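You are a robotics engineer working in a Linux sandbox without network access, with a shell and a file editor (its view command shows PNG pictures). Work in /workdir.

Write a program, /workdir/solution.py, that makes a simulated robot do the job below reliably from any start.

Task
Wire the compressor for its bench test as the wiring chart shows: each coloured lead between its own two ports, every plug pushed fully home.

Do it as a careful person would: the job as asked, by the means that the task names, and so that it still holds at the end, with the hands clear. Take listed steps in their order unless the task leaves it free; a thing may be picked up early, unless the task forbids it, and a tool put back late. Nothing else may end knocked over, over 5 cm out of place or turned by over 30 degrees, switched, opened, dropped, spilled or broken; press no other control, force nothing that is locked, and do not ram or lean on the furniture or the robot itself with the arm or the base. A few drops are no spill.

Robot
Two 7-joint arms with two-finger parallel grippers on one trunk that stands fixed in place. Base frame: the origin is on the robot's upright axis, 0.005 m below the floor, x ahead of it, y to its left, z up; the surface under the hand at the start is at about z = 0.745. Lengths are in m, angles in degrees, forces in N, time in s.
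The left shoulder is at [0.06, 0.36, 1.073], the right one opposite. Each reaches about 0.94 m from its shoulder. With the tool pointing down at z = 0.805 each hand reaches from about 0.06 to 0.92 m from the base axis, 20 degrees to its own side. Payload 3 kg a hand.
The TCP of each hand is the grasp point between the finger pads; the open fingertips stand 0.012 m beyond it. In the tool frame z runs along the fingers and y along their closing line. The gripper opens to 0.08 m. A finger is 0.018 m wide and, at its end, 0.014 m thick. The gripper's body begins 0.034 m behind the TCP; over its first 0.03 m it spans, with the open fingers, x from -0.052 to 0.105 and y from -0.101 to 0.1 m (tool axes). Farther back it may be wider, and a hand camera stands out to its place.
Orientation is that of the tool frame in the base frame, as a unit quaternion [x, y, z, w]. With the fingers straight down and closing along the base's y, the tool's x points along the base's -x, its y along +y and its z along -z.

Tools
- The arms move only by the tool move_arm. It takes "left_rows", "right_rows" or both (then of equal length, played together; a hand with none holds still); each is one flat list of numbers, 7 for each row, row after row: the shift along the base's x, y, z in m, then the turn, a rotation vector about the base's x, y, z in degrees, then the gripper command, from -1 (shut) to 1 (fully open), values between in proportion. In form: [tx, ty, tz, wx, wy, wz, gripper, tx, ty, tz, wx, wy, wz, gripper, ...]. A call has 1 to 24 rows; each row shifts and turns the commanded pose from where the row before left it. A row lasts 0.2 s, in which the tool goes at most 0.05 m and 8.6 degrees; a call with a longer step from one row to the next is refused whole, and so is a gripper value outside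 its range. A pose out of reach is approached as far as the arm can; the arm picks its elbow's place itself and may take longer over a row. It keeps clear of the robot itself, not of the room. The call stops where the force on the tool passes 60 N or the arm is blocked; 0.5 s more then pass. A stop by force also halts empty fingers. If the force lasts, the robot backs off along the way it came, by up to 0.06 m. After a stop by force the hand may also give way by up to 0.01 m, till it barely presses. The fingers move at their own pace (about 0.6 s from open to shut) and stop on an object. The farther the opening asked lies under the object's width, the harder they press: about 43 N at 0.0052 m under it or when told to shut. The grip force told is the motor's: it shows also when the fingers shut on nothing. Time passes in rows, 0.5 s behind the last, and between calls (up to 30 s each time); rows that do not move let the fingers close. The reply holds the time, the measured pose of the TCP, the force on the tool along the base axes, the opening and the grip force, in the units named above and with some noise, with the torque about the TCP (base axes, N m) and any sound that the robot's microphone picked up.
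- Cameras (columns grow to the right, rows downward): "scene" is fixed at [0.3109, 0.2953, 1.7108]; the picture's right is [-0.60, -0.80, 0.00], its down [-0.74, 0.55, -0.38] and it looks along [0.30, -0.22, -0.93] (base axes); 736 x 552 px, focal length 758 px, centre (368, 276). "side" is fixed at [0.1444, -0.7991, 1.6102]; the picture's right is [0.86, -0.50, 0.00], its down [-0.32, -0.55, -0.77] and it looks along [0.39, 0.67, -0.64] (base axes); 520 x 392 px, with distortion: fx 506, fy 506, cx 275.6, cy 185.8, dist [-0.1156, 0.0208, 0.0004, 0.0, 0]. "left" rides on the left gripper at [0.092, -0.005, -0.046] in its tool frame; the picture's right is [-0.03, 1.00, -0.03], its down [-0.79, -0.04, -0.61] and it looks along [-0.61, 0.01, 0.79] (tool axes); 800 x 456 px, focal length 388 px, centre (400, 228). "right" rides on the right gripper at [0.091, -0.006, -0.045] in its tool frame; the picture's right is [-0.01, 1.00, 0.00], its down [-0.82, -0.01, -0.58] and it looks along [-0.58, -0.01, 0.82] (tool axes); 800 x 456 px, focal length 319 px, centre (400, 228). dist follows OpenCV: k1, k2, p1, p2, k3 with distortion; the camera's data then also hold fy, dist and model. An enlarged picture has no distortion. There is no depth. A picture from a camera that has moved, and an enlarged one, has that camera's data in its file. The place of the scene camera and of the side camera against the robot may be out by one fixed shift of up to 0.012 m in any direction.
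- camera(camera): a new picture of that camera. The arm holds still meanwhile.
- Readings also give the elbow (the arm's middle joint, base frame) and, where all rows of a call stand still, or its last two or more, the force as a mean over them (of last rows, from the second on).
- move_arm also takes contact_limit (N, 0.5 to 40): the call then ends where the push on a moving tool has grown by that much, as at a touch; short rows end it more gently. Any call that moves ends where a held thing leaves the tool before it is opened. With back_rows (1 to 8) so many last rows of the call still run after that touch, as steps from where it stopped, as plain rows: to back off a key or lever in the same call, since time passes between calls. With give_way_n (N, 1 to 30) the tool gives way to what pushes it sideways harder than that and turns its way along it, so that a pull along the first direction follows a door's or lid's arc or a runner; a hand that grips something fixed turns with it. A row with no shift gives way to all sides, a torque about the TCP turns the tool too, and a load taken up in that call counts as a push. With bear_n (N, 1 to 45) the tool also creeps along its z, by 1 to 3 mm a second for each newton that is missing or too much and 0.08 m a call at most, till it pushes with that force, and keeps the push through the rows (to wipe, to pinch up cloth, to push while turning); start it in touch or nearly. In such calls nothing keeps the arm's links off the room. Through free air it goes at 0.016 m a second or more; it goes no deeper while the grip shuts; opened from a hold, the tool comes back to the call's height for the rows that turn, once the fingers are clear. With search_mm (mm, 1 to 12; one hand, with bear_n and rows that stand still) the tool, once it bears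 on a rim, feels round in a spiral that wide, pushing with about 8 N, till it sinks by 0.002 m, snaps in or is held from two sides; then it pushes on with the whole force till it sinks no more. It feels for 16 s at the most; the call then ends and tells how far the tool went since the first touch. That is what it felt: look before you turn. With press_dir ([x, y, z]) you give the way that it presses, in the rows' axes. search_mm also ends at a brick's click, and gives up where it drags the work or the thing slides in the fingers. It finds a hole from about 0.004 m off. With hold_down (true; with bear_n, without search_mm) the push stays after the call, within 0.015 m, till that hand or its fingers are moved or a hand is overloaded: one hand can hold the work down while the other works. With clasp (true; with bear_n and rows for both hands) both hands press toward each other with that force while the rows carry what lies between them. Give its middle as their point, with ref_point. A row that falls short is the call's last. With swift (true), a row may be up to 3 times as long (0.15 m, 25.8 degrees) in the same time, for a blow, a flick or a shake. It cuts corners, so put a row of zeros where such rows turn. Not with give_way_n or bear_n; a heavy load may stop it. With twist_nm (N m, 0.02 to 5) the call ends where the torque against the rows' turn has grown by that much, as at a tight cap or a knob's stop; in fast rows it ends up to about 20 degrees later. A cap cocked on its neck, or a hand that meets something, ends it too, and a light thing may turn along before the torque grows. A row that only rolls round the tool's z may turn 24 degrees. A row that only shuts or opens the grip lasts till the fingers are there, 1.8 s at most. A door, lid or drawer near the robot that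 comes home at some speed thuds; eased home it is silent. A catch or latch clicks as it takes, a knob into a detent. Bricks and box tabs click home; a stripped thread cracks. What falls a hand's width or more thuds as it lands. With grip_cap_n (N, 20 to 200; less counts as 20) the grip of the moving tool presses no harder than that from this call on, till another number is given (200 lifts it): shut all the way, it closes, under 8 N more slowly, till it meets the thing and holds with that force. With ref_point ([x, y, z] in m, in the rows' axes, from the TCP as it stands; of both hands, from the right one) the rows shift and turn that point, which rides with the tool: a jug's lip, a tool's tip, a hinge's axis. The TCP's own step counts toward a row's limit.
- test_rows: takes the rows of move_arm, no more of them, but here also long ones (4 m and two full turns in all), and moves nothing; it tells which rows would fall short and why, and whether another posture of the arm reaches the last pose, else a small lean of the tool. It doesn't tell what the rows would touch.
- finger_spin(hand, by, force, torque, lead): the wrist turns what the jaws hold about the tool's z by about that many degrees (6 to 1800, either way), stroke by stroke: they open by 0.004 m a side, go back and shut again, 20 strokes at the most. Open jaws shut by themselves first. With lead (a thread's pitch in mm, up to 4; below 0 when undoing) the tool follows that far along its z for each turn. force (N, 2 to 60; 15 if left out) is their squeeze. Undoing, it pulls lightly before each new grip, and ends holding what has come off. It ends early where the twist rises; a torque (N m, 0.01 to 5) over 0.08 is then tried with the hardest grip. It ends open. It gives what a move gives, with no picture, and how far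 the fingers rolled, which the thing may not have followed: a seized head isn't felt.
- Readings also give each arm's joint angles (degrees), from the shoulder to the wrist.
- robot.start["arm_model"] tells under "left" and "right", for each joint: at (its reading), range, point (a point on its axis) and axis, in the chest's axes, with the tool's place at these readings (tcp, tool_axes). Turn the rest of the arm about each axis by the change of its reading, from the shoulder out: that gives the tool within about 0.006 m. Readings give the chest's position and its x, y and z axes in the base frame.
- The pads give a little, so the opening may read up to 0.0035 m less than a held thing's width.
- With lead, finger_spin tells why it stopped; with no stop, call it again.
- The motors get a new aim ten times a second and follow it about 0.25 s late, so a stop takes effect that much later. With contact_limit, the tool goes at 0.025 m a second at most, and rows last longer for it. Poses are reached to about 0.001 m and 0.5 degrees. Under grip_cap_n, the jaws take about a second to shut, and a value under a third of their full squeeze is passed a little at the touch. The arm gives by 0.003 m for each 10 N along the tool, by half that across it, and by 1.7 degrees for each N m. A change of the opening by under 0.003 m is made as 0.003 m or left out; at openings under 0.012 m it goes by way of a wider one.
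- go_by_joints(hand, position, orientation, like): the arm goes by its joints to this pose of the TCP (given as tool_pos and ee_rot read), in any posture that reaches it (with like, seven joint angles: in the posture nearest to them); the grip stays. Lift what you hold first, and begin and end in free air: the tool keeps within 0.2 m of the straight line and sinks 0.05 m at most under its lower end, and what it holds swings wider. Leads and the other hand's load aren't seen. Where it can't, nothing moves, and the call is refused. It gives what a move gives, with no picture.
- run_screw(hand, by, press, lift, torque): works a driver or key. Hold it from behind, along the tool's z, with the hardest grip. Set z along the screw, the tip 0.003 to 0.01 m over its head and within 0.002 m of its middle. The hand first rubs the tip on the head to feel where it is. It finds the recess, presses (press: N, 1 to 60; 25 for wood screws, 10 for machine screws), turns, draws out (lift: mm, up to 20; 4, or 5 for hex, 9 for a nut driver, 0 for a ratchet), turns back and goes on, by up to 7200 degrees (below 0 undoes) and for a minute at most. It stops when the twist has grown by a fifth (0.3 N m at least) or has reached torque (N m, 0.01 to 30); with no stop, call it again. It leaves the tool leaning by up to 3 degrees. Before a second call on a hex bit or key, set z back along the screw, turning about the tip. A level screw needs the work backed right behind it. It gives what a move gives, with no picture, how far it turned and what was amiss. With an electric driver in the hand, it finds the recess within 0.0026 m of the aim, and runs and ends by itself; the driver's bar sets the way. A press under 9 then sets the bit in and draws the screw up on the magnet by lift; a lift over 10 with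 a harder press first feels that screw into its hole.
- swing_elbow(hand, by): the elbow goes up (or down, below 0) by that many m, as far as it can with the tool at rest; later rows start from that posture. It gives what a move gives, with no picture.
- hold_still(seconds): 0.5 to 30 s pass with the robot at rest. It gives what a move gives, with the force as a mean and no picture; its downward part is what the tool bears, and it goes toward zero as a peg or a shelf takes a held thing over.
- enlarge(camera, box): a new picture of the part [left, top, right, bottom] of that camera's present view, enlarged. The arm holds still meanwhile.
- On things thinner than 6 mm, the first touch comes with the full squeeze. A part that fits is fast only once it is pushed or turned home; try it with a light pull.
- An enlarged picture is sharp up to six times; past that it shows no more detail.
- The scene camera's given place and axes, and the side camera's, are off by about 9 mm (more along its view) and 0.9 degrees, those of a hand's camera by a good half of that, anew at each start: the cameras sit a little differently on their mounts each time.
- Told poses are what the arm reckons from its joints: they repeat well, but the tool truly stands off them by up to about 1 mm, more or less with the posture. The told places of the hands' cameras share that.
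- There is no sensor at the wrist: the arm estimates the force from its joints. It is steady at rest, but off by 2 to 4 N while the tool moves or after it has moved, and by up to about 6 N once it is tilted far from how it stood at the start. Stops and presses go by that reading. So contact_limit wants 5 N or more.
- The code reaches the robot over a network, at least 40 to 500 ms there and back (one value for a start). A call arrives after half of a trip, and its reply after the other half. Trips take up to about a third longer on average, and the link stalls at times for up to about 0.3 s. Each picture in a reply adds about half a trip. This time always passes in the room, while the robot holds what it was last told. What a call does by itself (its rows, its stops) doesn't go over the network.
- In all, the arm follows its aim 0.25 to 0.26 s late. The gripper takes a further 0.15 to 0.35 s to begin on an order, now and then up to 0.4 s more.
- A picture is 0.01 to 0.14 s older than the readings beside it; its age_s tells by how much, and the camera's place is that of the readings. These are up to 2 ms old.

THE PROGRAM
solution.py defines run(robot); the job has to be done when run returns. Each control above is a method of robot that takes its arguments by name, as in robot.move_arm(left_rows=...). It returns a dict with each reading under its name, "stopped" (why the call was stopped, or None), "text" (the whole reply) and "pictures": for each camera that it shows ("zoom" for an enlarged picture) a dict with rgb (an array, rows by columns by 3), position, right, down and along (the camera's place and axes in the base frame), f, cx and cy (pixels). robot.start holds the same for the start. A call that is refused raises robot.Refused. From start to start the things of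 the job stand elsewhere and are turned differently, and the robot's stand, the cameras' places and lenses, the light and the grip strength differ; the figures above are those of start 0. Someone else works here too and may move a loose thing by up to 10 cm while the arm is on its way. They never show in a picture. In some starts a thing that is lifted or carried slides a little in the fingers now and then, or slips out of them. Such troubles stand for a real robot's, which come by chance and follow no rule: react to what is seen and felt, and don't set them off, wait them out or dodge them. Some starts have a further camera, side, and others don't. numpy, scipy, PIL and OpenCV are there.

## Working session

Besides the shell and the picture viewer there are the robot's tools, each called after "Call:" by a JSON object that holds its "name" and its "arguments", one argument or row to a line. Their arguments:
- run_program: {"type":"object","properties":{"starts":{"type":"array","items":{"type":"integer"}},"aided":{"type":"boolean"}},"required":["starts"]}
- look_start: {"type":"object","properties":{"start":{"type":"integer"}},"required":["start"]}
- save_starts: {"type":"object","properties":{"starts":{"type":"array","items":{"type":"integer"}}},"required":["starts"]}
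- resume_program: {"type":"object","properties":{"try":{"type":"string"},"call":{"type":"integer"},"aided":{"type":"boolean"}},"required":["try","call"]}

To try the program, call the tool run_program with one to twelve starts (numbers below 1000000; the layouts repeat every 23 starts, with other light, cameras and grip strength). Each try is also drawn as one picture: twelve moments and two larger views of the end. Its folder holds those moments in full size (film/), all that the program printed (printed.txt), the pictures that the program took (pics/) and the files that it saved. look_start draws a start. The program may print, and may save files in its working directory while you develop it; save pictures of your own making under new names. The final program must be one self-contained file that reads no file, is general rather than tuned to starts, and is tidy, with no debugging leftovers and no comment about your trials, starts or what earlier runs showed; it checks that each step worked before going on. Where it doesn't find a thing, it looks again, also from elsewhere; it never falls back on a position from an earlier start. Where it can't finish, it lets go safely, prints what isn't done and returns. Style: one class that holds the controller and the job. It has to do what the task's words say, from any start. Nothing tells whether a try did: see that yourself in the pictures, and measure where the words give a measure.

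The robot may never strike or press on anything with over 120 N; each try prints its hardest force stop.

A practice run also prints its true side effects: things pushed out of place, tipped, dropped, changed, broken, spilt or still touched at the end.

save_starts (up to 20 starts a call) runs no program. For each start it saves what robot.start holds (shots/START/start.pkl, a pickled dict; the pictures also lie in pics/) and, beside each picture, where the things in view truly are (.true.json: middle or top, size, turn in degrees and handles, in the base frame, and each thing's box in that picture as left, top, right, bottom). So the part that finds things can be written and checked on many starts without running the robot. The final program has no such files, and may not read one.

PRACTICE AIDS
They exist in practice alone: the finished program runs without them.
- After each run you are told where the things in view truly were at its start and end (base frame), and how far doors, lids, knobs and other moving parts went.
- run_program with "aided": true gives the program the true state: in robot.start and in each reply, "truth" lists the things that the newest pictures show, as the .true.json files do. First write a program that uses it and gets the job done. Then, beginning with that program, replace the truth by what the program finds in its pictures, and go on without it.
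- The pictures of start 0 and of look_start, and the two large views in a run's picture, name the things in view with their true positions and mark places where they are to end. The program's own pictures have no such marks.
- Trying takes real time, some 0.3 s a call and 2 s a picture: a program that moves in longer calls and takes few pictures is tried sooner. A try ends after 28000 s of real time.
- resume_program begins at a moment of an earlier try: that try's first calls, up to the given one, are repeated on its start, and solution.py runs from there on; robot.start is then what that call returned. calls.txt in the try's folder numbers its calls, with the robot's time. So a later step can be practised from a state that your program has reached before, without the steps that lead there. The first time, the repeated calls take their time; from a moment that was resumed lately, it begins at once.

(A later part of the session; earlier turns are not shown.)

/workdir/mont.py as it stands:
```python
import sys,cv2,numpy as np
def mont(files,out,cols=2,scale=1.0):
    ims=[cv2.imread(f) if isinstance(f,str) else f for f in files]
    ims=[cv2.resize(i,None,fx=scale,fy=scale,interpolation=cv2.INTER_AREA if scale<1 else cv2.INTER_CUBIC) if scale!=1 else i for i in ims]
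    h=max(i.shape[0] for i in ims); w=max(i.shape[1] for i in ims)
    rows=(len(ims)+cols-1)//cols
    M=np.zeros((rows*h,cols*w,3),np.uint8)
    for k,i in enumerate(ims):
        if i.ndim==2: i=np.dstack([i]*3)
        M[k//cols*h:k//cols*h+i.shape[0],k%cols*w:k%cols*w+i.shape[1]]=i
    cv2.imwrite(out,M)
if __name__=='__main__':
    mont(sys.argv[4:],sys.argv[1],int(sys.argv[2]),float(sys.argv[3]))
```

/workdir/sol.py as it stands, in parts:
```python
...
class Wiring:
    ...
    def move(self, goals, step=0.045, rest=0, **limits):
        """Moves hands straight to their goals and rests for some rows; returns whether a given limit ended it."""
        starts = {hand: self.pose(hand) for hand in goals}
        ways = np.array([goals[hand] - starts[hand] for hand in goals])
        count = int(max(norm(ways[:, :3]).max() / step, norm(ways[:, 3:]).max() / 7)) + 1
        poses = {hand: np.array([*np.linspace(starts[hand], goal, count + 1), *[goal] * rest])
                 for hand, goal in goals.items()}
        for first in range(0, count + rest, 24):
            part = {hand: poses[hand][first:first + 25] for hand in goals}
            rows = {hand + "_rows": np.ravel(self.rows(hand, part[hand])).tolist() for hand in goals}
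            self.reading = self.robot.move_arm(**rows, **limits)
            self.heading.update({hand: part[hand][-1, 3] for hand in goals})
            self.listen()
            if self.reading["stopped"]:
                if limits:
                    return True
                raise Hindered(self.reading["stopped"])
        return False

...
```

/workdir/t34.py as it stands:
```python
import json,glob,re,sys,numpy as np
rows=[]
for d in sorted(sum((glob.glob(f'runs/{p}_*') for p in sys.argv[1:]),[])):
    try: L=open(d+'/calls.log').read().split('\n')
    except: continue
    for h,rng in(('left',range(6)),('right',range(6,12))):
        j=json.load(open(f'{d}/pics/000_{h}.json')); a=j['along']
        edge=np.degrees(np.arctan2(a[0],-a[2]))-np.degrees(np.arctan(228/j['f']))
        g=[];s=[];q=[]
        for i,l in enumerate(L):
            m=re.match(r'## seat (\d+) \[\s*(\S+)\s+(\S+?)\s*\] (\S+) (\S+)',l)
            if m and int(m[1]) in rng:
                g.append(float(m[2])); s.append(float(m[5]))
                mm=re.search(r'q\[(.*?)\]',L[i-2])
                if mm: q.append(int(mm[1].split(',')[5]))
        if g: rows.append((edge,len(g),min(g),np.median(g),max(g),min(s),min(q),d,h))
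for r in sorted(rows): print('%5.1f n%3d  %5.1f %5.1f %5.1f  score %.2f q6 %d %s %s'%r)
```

Call:
{"name": "run_program", "arguments": {
  "starts": [107,113,12,18,38,31]
}}

```text
start 107: the program ran to its end; ended at 1531 s after 841 calls; force stops 0; side effects: none; picture: runs/017_start107/film.png
truly, at the start (base frame, m): brown test lead middle [0.696, 0.255, 0.751]; brown test plug middle [0.669, 0.446, 0.756], turned 4.0 degrees; brown test plug middle [0.722, 0.065, 0.756], turned 7.0 degrees; black test lead middle [0.653, 0.216, 0.751]; black test plug middle [0.604, 0.479, 0.756], turned 26.0 degrees; black test plug middle [0.701, -0.047, 0.756], turned 37.0 degrees; blue test lead middle [0.737, 0.093, 0.751]; blue test plug middle [0.72, 0.335, 0.756], turned 26.0 degrees; blue test plug middle [0.753, -0.148, 0.756], turned 22.0 degrees; red test lead middle [0.56, 0.096, 0.751]; red test plug middle [0.478, 0.302, 0.756], turned 14.0 degrees; red test plug middle [0.636, -0.111, 0.756], turned 19.0 degrees; yellow test lead middle [0.614, 0.246, 0.751]; yellow test plug middle [0.564, 0.462, 0.756], turned 19.0 degrees; yellow test plug middle [0.664, 0.029, 0.756], turned 23.0 degrees; green test lead middle [0.552, 0.062, 0.752]
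truly, at the end (base frame, m): brown test lead middle [0.636, 0.312, 0.765]; brown test plug middle [0.724, 0.406, 0.78], turned -82.0 degrees; brown test plug middle [0.744, 0.241, 0.78], turned -84.0 degrees; black test lead middle [0.643, 0.044, 0.76]; black test plug middle [0.749, 0.2, 0.78], turned -75.0 degrees; black test plug middle [0.784, -0.086, 0.78], turned -107.0 degrees; blue test lead middle [0.63, 0.229, 0.761]; blue test plug middle [0.729, 0.364, 0.78], turned 96.0 degrees; blue test plug middle [0.758, 0.118, 0.78], turned 97.0 degrees; red test lead middle [0.666, -0.037, 0.764]; red test plug middle [0.763, 0.076, 0.78], turned 63.0 degrees; red test plug middle [0.79, -0.128, 0.78], turned -81.0 degrees; yellow test lead middle [0.672, -0.076, 0.763]; yellow test plug middle [0.769, 0.035, 0.78], turned -32.0 degrees; yellow test plug middle [0.795, -0.169, 0.78], turned -78.0 degrees; green test lead middle [0.625, 0.125, 0.762]
All leads are wired as the chart shows.

start 113: the program ran to its end; ended at 1688 s after 784 calls; force stops 0; side effects: none; picture: runs/017_start113/film.png
truly, at the start (base frame, m): brown test lead middle [0.723, 0.14, 0.749]; brown test plug middle [0.702, 0.33, 0.753], turned 2.0 degrees; brown test plug middle [0.744, -0.049, 0.753], turned 4.0 degrees; black test lead middle [0.683, 0.06, 0.749]; black test plug middle [0.641, 0.322, 0.753], turned 2.0 degrees; black test plug middle [0.735, -0.2, 0.753], turned 18.0 degrees; blue test lead middle [0.661, 0.211, 0.75]; blue test plug middle [0.638, 0.448, 0.753], turned -176.0 degrees; blue test plug middle [0.611, -0.015, 0.753], turned -92.0 degrees; red test lead middle [0.624, 0.026, 0.749]; red test plug middle [0.594, 0.245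, 0.753], turned 19.0 degrees; red test plug middle [0.654, -0.192, 0.753], turned 13.0 degrees; yellow test lead middle [0.588, 0.196, 0.749]; yellow test plug middle [0.586, 0.417, 0.753], turned 3.0 degrees; yellow test plug middle [0.589, -0.025, 0.753], turned 2.0 degrees; green test lead middle [0.526, 0.073, 0.749]
truly, at the end (base frame, m): brown test lead middle [0.645, 0.306, 0.761]; brown test plug middle [0.734, 0.397, 0.776], turned -83.0 degrees; brown test plug middle [0.751, 0.233, 0.776], turned 153.0 degrees; black test lead middle [0.645, 0.039, 0.757]; black test plug middle [0.754, 0.193, 0.776], turned 61.0 degrees; black test plug middle [0.782, -0.095, 0.776], turned -107.0 degrees; blue test lead middle [0.635, 0.223, 0.759]; blue test plug middle [0.737, 0.357, 0.776], turned 63.0 degrees; blue test plug middle [0.762, 0.108, 0.776], turned -93.0 degrees; red test lead middle [0.668, -0.042, 0.76]; red test plug middle [0.767, 0.069, 0.776], turned -3.0 degrees; red test plug middle [0.787, -0.135, 0.776], turned -88.0 degrees; yellow test lead middle [0.671, -0.081, 0.761]; yellow test plug middle [0.77, 0.029, 0.776], turned -19.0 degrees; yellow test plug middle [0.79, -0.175, 0.776], turned -151.0 degrees; green test lead middle [0.631, 0.119, 0.76]
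All leads are wired as the chart shows.

start 12: the program ran to its end; ended at 1772 s after 911 calls; force stops 0; side effects: none; picture: runs/017_start12/film.png
truly, at the start (base frame, m): brown test lead middle [0.759, 0.183, 0.739]; brown test plug middle [0.744, 0.373, 0.743], turned 2.0 degrees; brown test plug middle [0.774, -0.008, 0.743], turned 4.0 degrees; black test lead middle [0.709, 0.128, 0.739]; black test plug middle [0.68, 0.392, 0.743], turned 15.0 degrees; black test plug middle [0.738, -0.137, 0.743], turned 25.0 degrees; blue test lead middle [0.658, 0.035, 0.739]; blue test plug middle [0.634, 0.275, 0.743], turned 19.0 degrees; blue test plug middle [0.681, -0.205, 0.743], turned 30.0 degrees; red test lead middle [0.625, -0.051, 0.739]; red test plug middle [0.616, 0.17, 0.743], turned 5.0 degrees; red test plug middle [0.633, -0.272, 0.743], turned 7.0 degrees; yellow test lead middle [0.561, 0.169, 0.741]; yellow test plug middle [0.501, 0.378, 0.743], turned -168.0 degrees; yellow test plug middle [0.693, 0.006, 0.743], turned 60.0 degrees; green test lead middle [0.577, 0.166, 0.739]
truly, at the end (base frame, m): brown test lead middle [0.682, 0.249, 0.752]; brown test plug middle [0.776, 0.335, 0.767], turned -93.0 degrees; brown test plug middle [0.783, 0.171, 0.767], turned 114.0 degrees; black test lead middle [0.668, -0.018, 0.747]; black test plug middle [0.786, 0.13, 0.766], turned 81.0 degrees; black test plug middle [0.798, -0.159, 0.766], turned -125.0 degrees; blue test lead middle [0.668, 0.164, 0.75]; blue test plug middle [0.778, 0.295, 0.767], turned 75.0 degrees; blue test plug middle [0.789, 0.046, 0.766], turned -161.0 degrees; red test lead middle [0.686, -0.101, 0.751]; red test plug middle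 [0.791, 0.006, 0.766], turned -36.0 degrees; red test plug middle [0.8, -0.199, 0.767], turned -91.0 degrees; yellow test lead middle [0.688, -0.138, 0.752]; yellow test plug middle [0.793, -0.035, 0.767], turned 20.0 degrees; yellow test plug middle [0.802, -0.239, 0.766], turned 165.0 degrees; green test lead middle [0.659, 0.064, 0.75]
All leads are wired as the chart shows.

start 18: the program ran to its end; ended at 1385 s after 785 calls; force stops 0; side effects: none; picture: runs/017_start18/film.png
truly, at the start (base frame, m): brown test lead middle [0.735, 0.067, 0.733]; brown test plug middle [0.749, 0.257, 0.737], turned -9.0 degrees; brown test plug middle [0.722, -0.124, 0.737], turned -6.0 degrees; black test lead middle [0.667, 0.122, 0.732]; black test plug middle [0.656, 0.387, 0.737], turned 7.0 degrees; black test plug middle [0.678, -0.144, 0.737], turned 21.0 degrees; blue test lead middle [0.649, 0.049, 0.733]; blue test plug middle [0.718, 0.279, 0.737], turned 13.0 degrees; blue test plug middle [0.619, -0.188, 0.737], turned 170.0 degrees; red test lead middle [0.556, -0.027, 0.733]; red test plug middle [0.582, 0.189, 0.737], turned -13.0 degrees; red test plug middle [0.569, -0.247, 0.737], turned 3.0 degrees; yellow test lead middle [0.584, 0.093, 0.734]; yellow test plug middle [0.613, 0.31, 0.737], turned 170.0 degrees; yellow test plug middle [0.492, -0.096, 0.737], turned -71.0 degrees; green test lead middle [0.525, 0.022, 0.732]
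truly, at the end (base frame, m): brown test lead middle [0.683, 0.217, 0.745]; brown test plug middle [0.785, 0.293, 0.76], turned 91.0 degrees; brown test plug middle [0.774, 0.128, 0.76], turned 86.0 degrees; black test lead middle [0.639, -0.047, 0.741]; black test plug middle [0.771, 0.088, 0.76], turned -73.0 degrees; black test plug middle [0.753, -0.201, 0.76], turned 92.0 degrees; blue test lead middle [0.66, 0.135, 0.744]; blue test plug middle [0.782, 0.253, 0.76], turned -177.0 degrees; blue test plug middle [0.766, 0.003, 0.76], turned 124.0 degrees; red test lead middle [0.648, -0.129, 0.744]; red test plug middle [0.764, -0.036, 0.76], turned -11.0 degrees; red test plug middle [0.751, -0.241, 0.76], turned -104.0 degrees; yellow test lead middle [0.645, -0.167, 0.746]; yellow test plug middle [0.761, -0.076, 0.76], turned 73.0 degrees; yellow test plug middle [0.747, -0.28, 0.76], turned 118.0 degrees; green test lead middle [0.638, 0.037, 0.743]
All leads are wired as the chart shows.

start 38: the program ran to its end; ended at 1561 s after 794 calls; force stops 0; side effects: none; picture: runs/017_start38/film.png
truly, at the start (base frame, m): brown test lead middle [0.696, 0.255, 0.751]; brown test plug middle [0.669, 0.446, 0.756], turned 4.0 degrees; brown test plug middle [0.722, 0.065, 0.756], turned 7.0 degrees; black test lead middle [0.653, 0.216, 0.751]; black test plug middle [0.604, 0.479, 0.756], turned 26.0 degrees; black test plug middle [0.701, -0.047, 0.756], turned 37.0 degrees; blue test lead middle [0.737, 0.093, 0.751]; blue test plug middle [0.72, 0.335, 0.756], turned 26.0 degrees; blue test plug middle [0.753, -0.148, 0.756], turned 22.0 degrees; red test lead middle [0.56, 0.096, 0.751]; red test plug middle [0.478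, 0.302, 0.756], turned 15.0 degrees; red test plug middle [0.636, -0.111, 0.756], turned 21.0 degrees; yellow test lead middle [0.614, 0.246, 0.751]; yellow test plug middle [0.564, 0.462, 0.756], turned 19.0 degrees; yellow test plug middle [0.664, 0.029, 0.756], turned 23.0 degrees; green test lead middle [0.553, 0.063, 0.752]
truly, at the end (base frame, m): brown test lead middle [0.635, 0.311, 0.766]; brown test plug middle [0.723, 0.406, 0.78], turned -82.0 degrees; brown test plug middle [0.743, 0.241, 0.78], turned 168.0 degrees; black test lead middle [0.643, 0.043, 0.761]; black test plug middle [0.749, 0.2, 0.78], turned -75.0 degrees; black test plug middle [0.785, -0.086, 0.779], turned -89.0 degrees; blue test lead middle [0.628, 0.229, 0.761]; blue test plug middle [0.729, 0.364, 0.78], turned -79.0 degrees; blue test plug middle [0.757, 0.118, 0.78], turned -87.0 degrees; red test lead middle [0.666, -0.037, 0.764]; red test plug middle [0.764, 0.077, 0.78], turned -7.0 degrees; red test plug middle [0.789, -0.127, 0.779], turned 138.0 degrees; yellow test lead middle [0.672, -0.077, 0.763]; yellow test plug middle [0.769, 0.035, 0.78], turned -15.0 degrees; yellow test plug middle [0.795, -0.169, 0.78], turned -87.0 degrees; green test lead middle [0.625, 0.125, 0.762]
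All leads are wired as the chart shows.

start 31: the program ran to its end; ended at 1934 s after 1185 calls; force stops 0; side effects: none; picture: runs/017_start31/film.png
truly, at the start (base frame, m): brown test lead middle [0.741, 0.207, 0.739]; brown test plug middle [0.756, 0.398, 0.742], turned 173.0 degrees; brown test plug middle [0.721, 0.017, 0.742], turned -12.0 degrees; black test lead middle [0.699, 0.001, 0.738]; black test plug middle [0.724, 0.265, 0.742], turned 140.0 degrees; black test plug middle [0.678, -0.264, 0.742], turned -4.0 degrees; blue test lead middle [0.709, 0.127, 0.739]; blue test plug middle [0.651, 0.36, 0.742], turned -176.0 degrees; blue test plug middle [0.752, -0.108, 0.742], turned 1.0 degrees; red test lead middle [0.525, 0.017, 0.738]; red test plug middle [0.477, 0.234, 0.742], turned 13.0 degrees; red test plug middle [0.572, -0.199, 0.742], turned -73.0 degrees; yellow test lead middle [0.592, 0.137, 0.739]; yellow test plug middle [0.607, 0.356, 0.742], turned -4.0 degrees; yellow test plug middle [0.581, -0.084, 0.742], turned 174.0 degrees; green test lead middle [0.57, -0.038, 0.738]
truly, at the end (base frame, m): brown test lead middle [0.653, 0.238, 0.754]; brown test plug middle [0.749, 0.322, 0.766], turned 86.0 degrees; brown test plug middle [0.753, 0.157, 0.766], turned -119.0 degrees; black test lead middle [0.633, -0.03, 0.746]; black test plug middle [0.754, 0.115, 0.766], turned 64.0 degrees; black test plug middle [0.76, -0.173, 0.766], turned -98.0 degrees; blue test lead middle [0.636, 0.159, 0.749]; blue test plug middle [0.746, 0.281, 0.766], turned -87.0 degrees; blue test plug middle [0.754, 0.032, 0.766], turned 105.0 degrees; red test lead middle [0.648, -0.111, 0.753]; red test plug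 middle [0.756, -0.009, 0.766], turned -79.0 degrees; red test plug middle [0.76, -0.214, 0.766], turned 4.0 degrees; yellow test lead middle [0.649, -0.153, 0.749]; yellow test plug middle [0.757, -0.05, 0.766], turned 57.0 degrees; yellow test plug middle [0.762, -0.255, 0.766], turned -90.0 degrees; green test lead middle [0.625, 0.052, 0.749]
Not done: no plug is home in ports 2, counted from the left.
```

```bash
cd /workdir && python3 t34.py 017; ls runs/017_start31 | grep -v 'map\|state\|tints'; ls runs/017_start31/film; grep -n '## STEP.*plug_in\|## pushed\|## seat\|## touch\|## searched' runs/017_start31/calls.log | cut -c1-150
```

```text
 -2.8 n 12    0.8   1.8   2.0  score 0.73 q6 -11 runs/017_start18 left
 -2.0 n 12    0.2   1.5   2.2  score 0.80 q6 -15 runs/017_start38 left
 -1.9 n 13    0.0   0.8   1.2  score 0.85 q6 -7 runs/017_start12 right
  2.9 n 16    1.0   1.9   2.2  score 0.78 q6 -14 runs/017_start31 left
  3.4 n 12   -0.2   0.8   1.2  score 0.81 q6 -4 runs/017_start107 right
  7.0 n 12    1.0   1.8   2.0  score 0.86 q6 -4 runs/017_start113 right
  7.2 n 12    0.8   1.2   2.0  score 0.80 q6 -15 runs/017_start107 left
  7.7 n 13    0.8   1.2   3.0  score 0.85 q6 -11 runs/017_start31 right
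  7.8 n 12    0.8   1.1   1.8  score 0.84 q6 -4 runs/017_start38 right
  7.9 n 12    1.0   1.2   1.8  score 0.86 q6 -14 runs/017_start18 right
  8.5 n 12    0.8   1.5   2.0  score 0.84 q6 -16 runs/017_start113 left
  9.3 n 15    0.2   0.8 104.0  score 0.54 q6 -11 runs/017_start12 left
calls.log
calls.txt
film
film.png
pics
printed.txt
solution.py
00_0s.png
01_49s.png
02_110s.png
03_173s.png
04_270s.png
05_420s.png
06_646s.png
07_798s.png
08_988s.png
09_1215s.png
10_1579s.png
11_1934s.png
579:## STEP 21 plug_in black left plug at [-0.151 -0.024] hd 92 turn 0 lean 20 roll 0 behind 0.00 -> 4 [ 0.    -0.206] cpu 1.4
596:## touch [-11.6   0.3  -0.6] [ 3.271  -1.4664 -0.5   ]
598:## searched [-7.2 -0.1 -0.6] [-1.6158 -0.7675 -0.5   ]
607:## pushed 4 left 0 True [-1.6 -0.  -0.3] [ 2.7247 -3.7558 -5.2   ]
613:## seat 4 [ 1.  -0.3] 1.0 0.87
622:## STEP 22 plug_in black right plug at [-0.134 -0.601] hd -85 turn -180 lean -8 roll 0 behind 0.00 -> 9 [ 0.    -0.495] cpu 1.4
639:## touch [-9.2  0.4 -1.2] [-0.9796  1.02   -1.9   ]
650:## pushed 9 right -180 True [ 1.8 -0.  -1.3] [-0.6271  3.6134 -6.6   ]
657:## seat 9 [1.2 1. ] 0.0 0.86
666:## STEP 23 plug_in blue right plug at [-0.193 -0.429] hd -79 turn 0 lean 20 roll 0 behind 0.00 -> 5 [-0.    -0.289] cpu 1.2
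683:## touch [-9.5  0.5 -0.5] [-0.3393  3.0075 -1.9   ]
693:## pushed 5 right 0 True [ 0.3  0.6 -0.5] [ 0.407   5.2929 -3.3   ]
702:## seat 5 [1.2 0. ] 0.0 0.83
711:## STEP 24 plug_in blue left plug at [-0.197  0.052] hd 74 turn 0 lean 20 roll 0 behind 0.00 -> 1 [ 0.    -0.041] cpu 0.9
728:## touch [-13.3   0.2  -0.4] [-1.3018 -0.0737 -0.1   ]
730:## searched [-8.7  1.7  1.4] [ 1.8895 -0.5383 -1.5   ]
750:## pushed 1 left 0 False [-3.8  1.6  0.2] [ -0.4646  -3.1913 -10.7   ]
756:## seat 1 [ 2.  -0.7] -2.0 0.81
795:## seat 1 [2.2 0. ] 0.0 0.8
834:## seat 1 [2.2 0. ] 0.0 0.83
868:## STEP 26 plug_in brown left plug at [-0.244  0.094] hd 75 turn 0 lean 20 roll 0 behind 0.00 -> 0 [0. 0.] cpu 0.9
885:## touch [-12.3   0.1  -0.6] [ 3.2973 -0.1666 -1.3   ]
887:## searched [-7.6  0.6 -1.6] [-8.8255 -6.123  10.8   ]
895:## pushed 0 left 0 True [-1.2  0.6 -1.1] [-1.9804 -3.9608  1.3   ]
901:## seat 0 [ 1.  -0.7] 2.0 0.78
910:## STEP 27 plug_in brown left plug at [-0.228 -0.259] hd -99 turn 180 lean -8 roll 0 behind 0.00 -> 3 [ 0.    -0.165] cpu 0.9
927:## touch [-9.7  0.  -0.3] [ 0.2535 -2.3056 -1.    ]
942:## pushed 3 left 180 True [ 1.5  0.3 -0.2] [ 3.162  -6.8653 -8.    ]
949:## seat 3 [ 2.  -0.3] 2.0 0.8
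958:## STEP 28 plug_in yellow left plug at [-0.267 -0.095] hd 93 turn 0 lean 20 roll 0 behind 0.00 -> 7 [-0.    -0.371] cpu 0.6
975:## touch [-11.3  -0.7  -0.3] [-0.098  0.102  1.7  ]
977:## searched [-6.1 -1.   0.6] [-0.2161 -0.7958  1.5   ]
987:## pushed 7 left 0 True [-0.3 -0.5  0.5] [ 1.5522 -7.3329 -3.1   ]
996:## seat 7 [0.8 0.7] 0.0 0.88
1005:## STEP 29 plug_in yellow right plug at [-0.289 -0.589] hd -82 turn -180 lean -8 roll 0 behind 0.00 -> 11 [-0.    -0.576] cpu 0.6
1022:## touch [-2.3 -0.5 -0.6] [-1.7815  0.9362 -3.2   ]
1030:## pushed 11 right -180 True [ 4.3 -0.7 -1. ] [ 1.832   1.5633 -6.5   ]
1037:## seat 11 [1. 1.] 0.0 0.87
1046:## STEP 30 plug_in green left plug at [-0.33   0.057] hd 101 turn 0 lean 20 roll 0 behind 0.00 -> 2 [ 0.    -0.082] cpu 0.4
1063:## touch [-11.6   0.1  -0.5] [-1.0321 -1.5795  1.2   ]
1065:## searched [-6.1  0.4  0. ] [-9.9636  1.9017  1.4   ]
1071:## pushed 2 left 0 True [-0.8  0.5 -0.2] [ 0.2737 -1.3058 -4.6   ]
1077:## seat 2 [ 1.8 -1. ] 0.0 0.87
1086:## STEP 31 plug_in green right plug at [-0.334 -0.526] hd -100 turn 0 lean 20 roll 0 behind 0.00 -> 8 [ 0.    -0.454] cpu 0.4
1103:## touch [-10.7   0.3  -0.7] [-2.0733  1.3422 -0.5   ]
1105:## searched [-4.8  0.9  1.3] [-1.4755  1.2301 -2.3   ]
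1119:## pushed 8 right 0 False [-3.8  0.6  1.2] [ 0.9534  7.5823 -9.9   ]
1125:## seat 8 [3.  0.7] -1.0 0.86
1146:## seat 8 [1.2 1.3] 1.0 0.88
1155:## STEP 32 plug_in red left plug at [-0.382 -0.101] hd 99 turn 0 lean 20 roll 0 behind 0.00 -> 6 [-0.   -0.33] cpu 0.2
1172:## touch [-10.3  -0.6   0.1] [-0.5342 -1.6896  0.1   ]
1187:## pushed 6 left 0 True [ 1.  -0.3  0.1] [ 0.7362 -8.1165 -5.7   ]
1196:## seat 6 [0.8 0. ] 0.0 0.86
1205:## STEP 33 plug_in red right plug at [-0.379 -0.542] hd -135 turn 0 lean 20 roll 0 behind 0.00 -> 10 [ 0.    -0.535] cpu 0.3
1222:## touch [-11.1  -0.2  -1.1] [ 0.104   0.1979 -1.3   ]
1224:## searched [-5.5  0.  -0.5] [-1.534  -1.6694 -2.4   ]
1231:## pushed 10 right 0 True [-1.1  0.  -0.4] [-0.7716  1.4159 -3.    ]
1237:## seat 10 [1.8 2. ] 0.0 0.86
1242:## seat 0 [ 1.  -0.3] -1.0 0.84
1245:## seat 1 [2.2 0. ] 0.0 0.8
1284:## seat 1 [2.2 0. ] 0.0 0.81
1323:## seat 1 [2. 0.] 0.0 0.81
1326:## seat 2 [ 2.  -0.3] -1.0 0.88
1329:## seat 3 [ 1.8 -0.3] -1.0 0.83
1332:## seat 4 [1.2 0. ] 0.0 0.87
1335:## seat 5 [1.2 0. ] 0.0 0.83
1340:## seat 6 [1.2 0. ] 0.0 0.86
1343:## seat 7 [ 0.8 -0.3] -1.0 0.88
1346:## seat 8 [1.2 0. ] 0.0 0.87
1349:## seat 9 [1.2 0.3] 0.0 0.85
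1352:## seat 10 [2. 1.] 0.0 0.85
1355:## seat 11 [0.8 0. ] 0.0 0.87
```

```bash
cd /workdir && sed -n 712,835p runs/017_start31/calls.log | sed 's/ q\[.*el[-0-9.]*//; s/move_arm //' | cut -c1-210
```

```text
627 1071.0   r n3 p[0.5817, -0.2988, 1.1556] F[-1.3, 1.9, -1.0] w0.0801 
628 1073.9 go_by_joints   l n0 p[0.5608, 0.3677, 0.8745] F[1.1, -2.3, 3.0] w0.0798 
629 1075.0   l n3 p[0.5601, 0.3691, 0.8101] F[-0.6, -3.6, -0.5] w0.0798 
630 None camera {'camera': 'left'}  
631 1077.2   l n4 p[0.5606, 0.3664, 0.8102] F[0.2, -2.1, 0.5] w0.0261 
632 1078.0   l n1 p[0.5605, 0.3668, 0.7855] F[-0.8, -2.2, -0.1] w0.0261 
633 1080.3 {'contact_limit': 8}  l n9 p[0.5606, 0.3664, 0.7499] F[0.4, -1.4, 0.3] w0.0261 
634 1081.7   l n2 p[0.5606, 0.3662, 0.75] F[-0.2, -1.2, 0.8] w0.0129 
## refit [-0.8 -3. ] 0.0 miss [ 0.5 -0.3 -0.5] w 0.0129
635 1084.8 {'contact_limit': 12}  l n2 p[0.5593, 0.367, 0.8155] F[0.0, -0.9, -0.3] w0.0129 
636 1092.4 {'contact_limit': 12}  l n11 p[0.7124, 0.279, 0.8144] F[-0.7, -0.1, 0.6] w0.0129 
637 1094.6 {'contact_limit': 12}  l n1 p[0.7123, 0.2789, 0.7736] F[0.5, -1.6, 1.2] w0.0129 
638 1095.7   l n3 p[0.7174, 0.2804, 0.7752] F[-0.7, -1.7, 0.3] w0.0129 
639 1096.9   l n3 p[0.7226, 0.2794, 0.7745] F[-0.5, -0.1, 0.4] w0.0129 
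## near [ 0.3 -0.3 -0.1] [-0.5019 -0.0899  0.4   ]
640 1098.6 {'contact_limit': 8}  l n10 p[0.7279, 0.28, 0.7742] F[-1.3, -0.1, -0.1] w0.0129 {'stopped': "stopped in row 6 (left hand): the force on the tool changed by as much as was asked; the commanded pose no
## touch [-13.3   0.2  -0.4] [-1.3018 -0.0737 -0.1   ]
641 1106.2 {'bear_n': 12, 'search_mm': 6}  l n4 p[0.7325, 0.2816, 0.776] F[1.9, -0.5, -1.5] w0.0129d from two sides; the commanded pose is now the measured one'}
## searched [-8.7  1.7  1.4] [ 1.8895 -0.5383 -1.5   ]
642 1107.2 {'contact_limit': 40}  l n2 p[0.7325, 0.2816, 0.776] F[-4.6, -0.1, 1.1] w0.0129 
643 1108.1 {'contact_limit': 40}  l n2 p[0.7334, 0.2815, 0.7761] F[-8.1, 0.8, 1.8] w0.0129 
644 1109.1 {'contact_limit': 40}  l n2 p[0.7336, 0.2815, 0.776] F[-14.4, 0.9, 3.4] w0.0129 
645 1110.0 {'contact_limit': 40}  l n2 p[0.7336, 0.2815, 0.776] F[-19.4, 0.9, 4.2] w0.0129 
646 1111.0 {'contact_limit': 40}  l n2 p[0.7337, 0.2815, 0.776] F[-23.8, 0.6, 4.3] w0.0129 
647 1111.9 {'contact_limit': 40}  l n2 p[0.7338, 0.2815, 0.776] F[-31.9, 0.8, 6.3] w0.0129 
648 1112.9 {'contact_limit': 40}  l n2 p[0.7338, 0.2815, 0.776] F[-33.0, -0.4, 4.8] w0.0129 
649 1113.8 {'contact_limit': 40}  l n2 p[0.7339, 0.2814, 0.776] F[-35.6, 0.7, 5.5] w0.0129 
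650 1114.8 {'contact_limit': 40}  l n2 p[0.7342, 0.2814, 0.7761] F[-39.0, 0.8, 4.8] w0.0129 
651 1115.8 {'contact_limit': 40}  l n2 p[0.7343, 0.2814, 0.776] F[-40.7, -0.1, 5.3] w0.0129 
652 1116.7 {'contact_limit': 40}  l n2 p[0.7344, 0.2814, 0.776] F[-43.9, -0.5, 4.5] w0.0129 
653 1117.7 {'contact_limit': 40}  l n2 p[0.7347, 0.2814, 0.7759] F[-46.0, 0.7, 5.2] w0.0129 
654 1118.6 {'contact_limit': 40}  l n2 p[0.7347, 0.2814, 0.7757] F[-47.5, -0.6, 4.0] w0.0129 
655 1119.6 {'contact_limit': 40}  l n2 p[0.7373, 0.2813, 0.775] F[-41.2, -0.5, 1.1] w0.0129 
656 1120.6 {'contact_limit': 40}  l n2 p[0.7373, 0.2814, 0.775] F[-46.0, -0.7, 2.3] w0.0129 
657 1121.5 {'contact_limit': 40}  l n2 p[0.7374, 0.2814, 0.775] F[-46.1, -0.7, 2.4] w0.0129 
658 1122.5 {'contact_limit': 40}  l n2 p[0.7374, 0.2814, 0.775] F[-50.5, -0.7, 3.4] w0.0129 
659 1123.4 {'contact_limit': 40}  l n2 p[0.7375, 0.2814, 0.775] F[-53.7, -1.4, 3.1] w0.0129 
660 1124.8 {'contact_limit': 40}  l n2 p[0.7374, 0.2816, 0.7748] F[-0.4, -3.2, -10.7] w0.0129 
## pushed 1 left 0 False [-3.8  1.6  0.2] [ -0.4646  -3.1913 -10.7   ]
661 1126.4   l n2 p[0.7374, 0.2816, 0.7748] F[0.3, 0.1, -0.1] w0.0180 
662 1128.5 {'contact_limit': 10}  l n1 p[0.7278, 0.2839, 0.8166] F[1.3, -1.5, -0.3] w0.0180 
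663 1130.2   l n2 p[0.7274, 0.2834, 0.8169] F[1.7, -0.7, 0.0] w0.0798 
664 1131.8   l n4 p[0.6554, 0.2788, 0.8751] F[0.5, 0.7, 1.9] w0.0798 
665 None camera {'camera': 'left'}  
## seat 1 [ 2.  -0.7] -2.0 0.81
666 1133.8 go_by_joints   l n0 p[0.7004, 0.2793, 0.8749] F[-0.7, 0.0, 1.6] w0.0798 
667 1134.8   l n2 p[0.7139, 0.2797, 0.8747] F[1.5, -1.2, -0.3] w0.0798 
668 1136.2   l n4 p[0.7139, 0.2796, 0.8749] F[1.6, -1.8, 0.7] w0.0174 
669 1137.1   l n2 p[0.715, 0.2793, 0.811] F[-0.6, -1.2, 1.5] w0.0174 
670 1139.5 {'contact_limit': 8}  l n9 p[0.7139, 0.279, 0.7759] F[-0.1, 0.0, 0.8] w0.0177 
671 1140.8   l n2 p[0.7137, 0.2788, 0.7757] F[-0.8, -0.7, 0.9] w0.0123 
672 1141.8 {'contact_limit': 40}  l n2 p[0.7137, 0.2788, 0.7756] F[-8.8, -0.7, 2.3] w0.0120 
673 1142.8 {'contact_limit': 40}  l n2 p[0.7137, 0.279, 0.7754] F[-12.9, -1.3, 3.7] w0.0120 
674 1143.7 {'contact_limit': 40}  l n2 p[0.7137, 0.2789, 0.7754] F[-18.7, -0.5, 3.9] w0.0120 
675 1144.7 {'contact_limit': 40}  l n2 p[0.7138, 0.2789, 0.7754] F[-22.5, -0.6, 4.9] w0.0120 
676 1145.6 {'contact_limit': 40}  l n2 p[0.7138, 0.2788, 0.7753] F[-29.5, -1.2, 5.3] w0.0120 
677 1146.6 {'contact_limit': 40}  l n2 p[0.7139, 0.2788, 0.7752] F[-33.4, -1.3, 6.4] w0.0120 
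678 1147.5 {'contact_limit': 40}  l n2 p[0.7139, 0.2788, 0.7753] F[-36.9, -1.5, 5.8] w0.0120 
679 1148.5 {'contact_limit': 40}  l n2 p[0.714, 0.2787, 0.7753] F[-39.1, 0.4, 6.2] w0.0120 
680 1149.5 {'contact_limit': 40}  l n2 p[0.714, 0.2787, 0.7753] F[-40.1, -0.8, 4.9] w0.0120 
681 1150.4 {'contact_limit': 40}  l n2 p[0.7141, 0.2787, 0.7754] F[-43.9, -0.9, 6.1] w0.0120 
682 1151.4 {'contact_limit': 40}  l n2 p[0.7143, 0.2787, 0.7754] F[-46.0, 0.1, 6.8] w0.0120 
683 1152.3 {'contact_limit': 40}  l n2 p[0.7166, 0.2791, 0.7762] F[-41.4, -0.3, 3.7] w0.0120 
684 1153.3 {'contact_limit': 40}  l n2 p[0.7181, 0.2793, 0.7765] F[-40.4, -0.2, 2.7] w0.0120 
685 1154.2 {'contact_limit': 40}  l n2 p[0.7192, 0.2792, 0.7769] F[-40.1, -0.2, 3.4] w0.0120 
686 1155.2 {'contact_limit': 40}  l n2 p[0.7203, 0.2794, 0.7772] F[-40.1, -0.1, 3.5] w0.0120 
687 1156.2 {'contact_limit': 40}  l n2 p[0.7207, 0.2794, 0.7773] F[-41.0, -1.4, 3.6] w0.0120 
688 1157.1 {'contact_limit': 40}  l n2 p[0.7219, 0.2793, 0.7776] F[-40.2, -0.3, 2.2] w0.0120 
689 1158.1 {'contact_limit': 40}  l n2 p[0.7231, 0.2795, 0.778] F[-41.8, -0.1, 4.3] w0.0120 
690 1159.0 {'contact_limit': 40}  l n2 p[0.7243, 0.2798, 0.7782] F[-41.9, 0.2, 4.1] w0.0120 
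691 1160.0 {'contact_limit': 40}  l n2 p[0.7245, 0.2798, 0.7782] F[-42.1, -1.2, 3.7] w0.0120 
692 1160.9 {'contact_limit': 40}  l n2 p[0.7255, 0.2797, 0.7787] F[-42.3, -1.3, 3.8] w0.0120 
693 1161.9 {'contact_limit': 40}  l n2 p[0.7264, 0.2796, 0.7789] F[-43.1, -0.8, 4.3] w0.0120 
694 1162.8 {'contact_limit': 40}  l n2 p[0.7276, 0.2798, 0.7792] F[-42.0, -2.1, 2.9] w0.0123 
695 1163.8 {'contact_limit': 40}  l n2 p[0.7284, 0.2799, 0.7794] F[-42.7, -0.7, 5.0] w0.0123 
696 1164.8 {'contact_limit': 40}  l n2 p[0.7294, 0.2798, 0.7796] F[-42.5, -2.9, 3.4] w0.0123 
697 1165.7 {'contact_limit': 40}  l n2 p[0.7298, 0.2798, 0.7799] F[-42.4, -1.6, 2.9] w0.0123 
698 1167.0 {'contact_limit': 40}  l n2 p[0.7297, 0.28, 0.7824] F[-8.8, -2.7, -2.8] w0.0120 
699 1168.7   l n2 p[0.7297, 0.28, 0.7824] F[-0.5, -0.5, 0.0] w0.0180 
700 1170.4 {'contact_limit': 10}  l n1 p[0.728, 0.2809, 0.8118] F[0.3, -0.3, -0.4] w0.0180 
701 1172.0   l n2 p[0.7284, 0.2808, 0.8119] F[0.5, -0.8, -0.1] w0.0801 
702 1173.3   l n4 p[0.6553, 0.2786, 0.8748] F[0.4, 0.9, 1.4] w0.0801 
703 None camera {'camera': 'left'}  
## seat 1 [2.2 0. ] 0.0 0.8
704 1174.9 go_by_joints   l n0 p[0.7005, 0.2788, 0.8746] F[0.2, -0.4, 1.3] w0.0801 
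705 1175.8   l n2 p[0.7137, 0.2802, 0.8753] F[0.1, -1.2, 1.6] w0.0801 
706 1177.7   l n4 p[0.7141, 0.2792, 0.8753] F[1.4, -1.2, 1.3] w0.0177 
707 1178.8   l n2 p[0.7144, 0.2796, 0.8107] F[0.1, -1.8, 0.0] w0.0177 
708 1181.2 {'contact_limit': 8}  l n9 p[0.7146, 0.2796, 0.7763] F[-0.5, -1.1, 0.1] w0.0177 
709 1182.5   l n2 p[0.7145, 0.2794, 0.7762] F[-0.5, -2.0, 0.3] w0.0120 
710 1183.5 {'contact_limit': 40}  l n2 p[0.7145, 0.2794, 0.7762] F[-4.9, -1.8, 1.0] w0.0120 
711 1184.5 {'contact_limit': 40}  l n2 p[0.7146, 0.2794, 0.7761] F[-12.0, -2.0, 1.6] w0.0120 
712 1185.4 {'contact_limit': 40}  l n2 p[0.7146, 0.2794, 0.7752] F[-15.1, -2.1, 2.0] w0.0120 
713 1186.4 {'contact_limit': 40}  l n2 p[0.7146, 0.2794, 0.7752] F[-21.4, -1.2, 3.0] w0.0120 
714 1187.3 {'contact_limit': 40}  l n2 p[0.7147, 0.2794, 0.7752] F[-27.3, -2.3, 4.1] w0.0120 
715 1188.3 {'contact_limit': 40}  l n2 p[0.7147, 0.2794, 0.775] F[-31.4, -2.5, 5.1] w0.0120 
716 1189.2 {'contact_limit': 40}  l n2 p[0.7148, 0.2794, 0.775] F[-33.1, -1.4, 4.2] w0.0120 
717 1190.2 {'contact_limit': 40}  l n2 p[0.7148, 0.2794, 0.775] F[-37.0, -1.6, 5.4] w0.0120 
718 1191.2 {'contact_limit': 40}  l n2 p[0.7149, 0.2795, 0.775] F[-40.3, -2.2, 5.0] w0.0120 
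719 1192.1 {'contact_limit': 40}  l n2 p[0.7149, 0.2795, 0.775] F[-40.3, -2.1, 4.9] w0.0120 
720 1193.1 {'contact_limit': 40}  l n2 p[0.7161, 0.2794, 0.7756] F[-40.5, -2.0, 3.5] w0.0120 
721 1194.0 {'contact_limit': 40}  l n2 p[0.7174, 0.2796, 0.7759] F[-40.5, -1.8, 3.5] w0.0120 
722 1195.0 {'contact_limit': 40}  l n2 p[0.7188, 0.2794, 0.7765] F[-40.4, -1.9, 3.5] w0.0120 
723 1195.9 {'contact_limit': 40}  l n2 p[0.7193, 0.2795, 0.7766] F[-40.1, -3.0, 3.1] w0.0120 
724 1196.9 {'contact_limit': 40}  l n2 p[0.7205, 0.2795, 0.7768] F[-39.8, -2.5, 3.5] w0.0120 
725 1197.8 {'contact_limit': 40}  l n2 p[0.7217, 0.2795, 0.7773] F[-39.9, -2.5, 3.6] w0.0120 
726 1198.8 {'contact_limit': 40}  l n2 p[0.7219, 0.2796, 0.7773] F[-39.7, -2.7, 3.6] w0.0120 
727 1199.8 {'contact_limit': 40}  l n2 p[0.7231, 0.2799, 0.7775] F[-40.6, -2.1, 3.6] w0.0120 
728 1200.7 {'contact_limit': 40}  l n2 p[0.724, 0.2799, 0.7779] F[-41.6, -2.2, 3.8] w0.0120 
729 1201.7 {'contact_limit': 40}  l n2 p[0.7252, 0.2799, 0.7781] F[-41.7, -2.0, 4.0] w0.0120 
730 1202.6 {'contact_limit': 40}  l n2 p[0.726, 0.2799, 0.7785] F[-41.9, -2.1, 3.8] w0.0120 
731 1203.6 {'contact_limit': 40}  l n2 p[0.7267, 0.28, 0.7788] F[-42.1, -2.3, 3.7] w0.0120 
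732 1204.5 {'contact_limit': 40}  l n2 p[0.7277, 0.2802, 0.7791] F[-42.2, -2.3, 4.0] w0.0120 
733 1205.5 {'contact_limit': 40}  l n2 p[0.729, 0.28, 0.7794] F[-42.1, -2.3, 4.4] w0.0120 
734 1206.4 {'contact_limit': 40}  l n2 p[0.7296, 0.2802, 0.7796] F[-42.3, -2.1, 4.7] w0.0120 
735 1207.4 {'contact_limit': 40}  l n2 p[0.731, 0.2798, 0.7799] F[-41.5, -3.2, 3.1] w0.0120 
736 1208.6 {'contact_limit': 40}  l n2 p[0.7304, 0.2802, 0.7826] F[-7.8, -2.9, -2.9] w0.0120 
737 1210.4   l n2 p[0.7305, 0.2802, 0.7827] F[0.1, -1.0, 0.4] w0.0180 
738 1212.1 {'contact_limit': 10}  l n1 p[0.7277, 0.2815, 0.8126] F[-0.3, -1.0, -0.3] w0.0180 
739 1213.8   l n2 p[0.7284, 0.2813, 0.8126] F[0.5, -0.7, 0.4] w0.0798 
740 1215.2   l n4 p[0.6552, 0.2784, 0.875] F[0.8, -0.6, 0.2] w0.0798 
741 None camera {'camera': 'left'}  
## seat 1 [2.2 0. ] 0.0 0.83
742 1217.6 go_by_joints   l n0 p[0.5701, 0.2777, 1.155] F[0.3, -1.1, -0.5] w0.0798 
```

```bash
cd /workdir && cat > t35.py <<'E'
import os,sys
def pics(r):
    L=[l.split() for l in open(r+'/calls.txt')]
    calls=[l for l in L if l[3] in('camera','enlarge')]
    P=sorted([p for p in os.listdir(r+'/pics') if p.endswith('png') and not p.startswith('000')],key=lambda p:int(p.split('_')[0]))
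    return {int(c[0]):r+'/pics/'+p for c,p in zip(calls,P)}
E
python3 - <<'E'
from t35 import pics
from mont import mont
import cv2
a=pics('runs/016_start110'); k=sorted(a)[-12:]
b=pics('runs/017_start31')
print(k)
ims=[cv2.imread(f)[0:200,250:550] for f in (a[k[3]],a[k[4]],b[665],b[741])]
mont(ims,'v/a.png',2,2.5)
E
sed -n 330,729p runs/016_start110/calls.txt | awk '{printf "%s", substr($4,1,1)} END {print ""}'
```

```text
[703, 705, 707, 709, 711, 713, 717, 719, 721, 723, 725, 727]
mmgmeemeemgmcmmmmmmmmmmmmmmmgcgmeemeemgmcmmmmmmmmmmmmmmmcgmeemeemgmcmmmmmmmmmmmmmmmmmmcgmeemeemgmcmmmmmmmmmmmmmmmmmmcgmeemeemgmcmmmmmmmmmmmmmmmmmmgmgcgmeemeemgmcmmmmmmmmmmmmmmmmcgmeemeemgmcmmmmmmmmmmmmmmmmgmgcgmeemeemgmcmmmmmmmmmmmmmmmmmmmmmcgmeemeemgmcmmmmmmmmmmmmmmmmmmmmmmmmmcgmeemeemgmcmmmmmmmmmmmmmmmmcgmeemeemgmcmmmmmmmmmmmmmmmmmgmgcgmeemeemgmcmmmmmmmmmmmmmmmmmmmcgmgcmcmcmcmcmcgmgcmcmcmcmcmcgm
```

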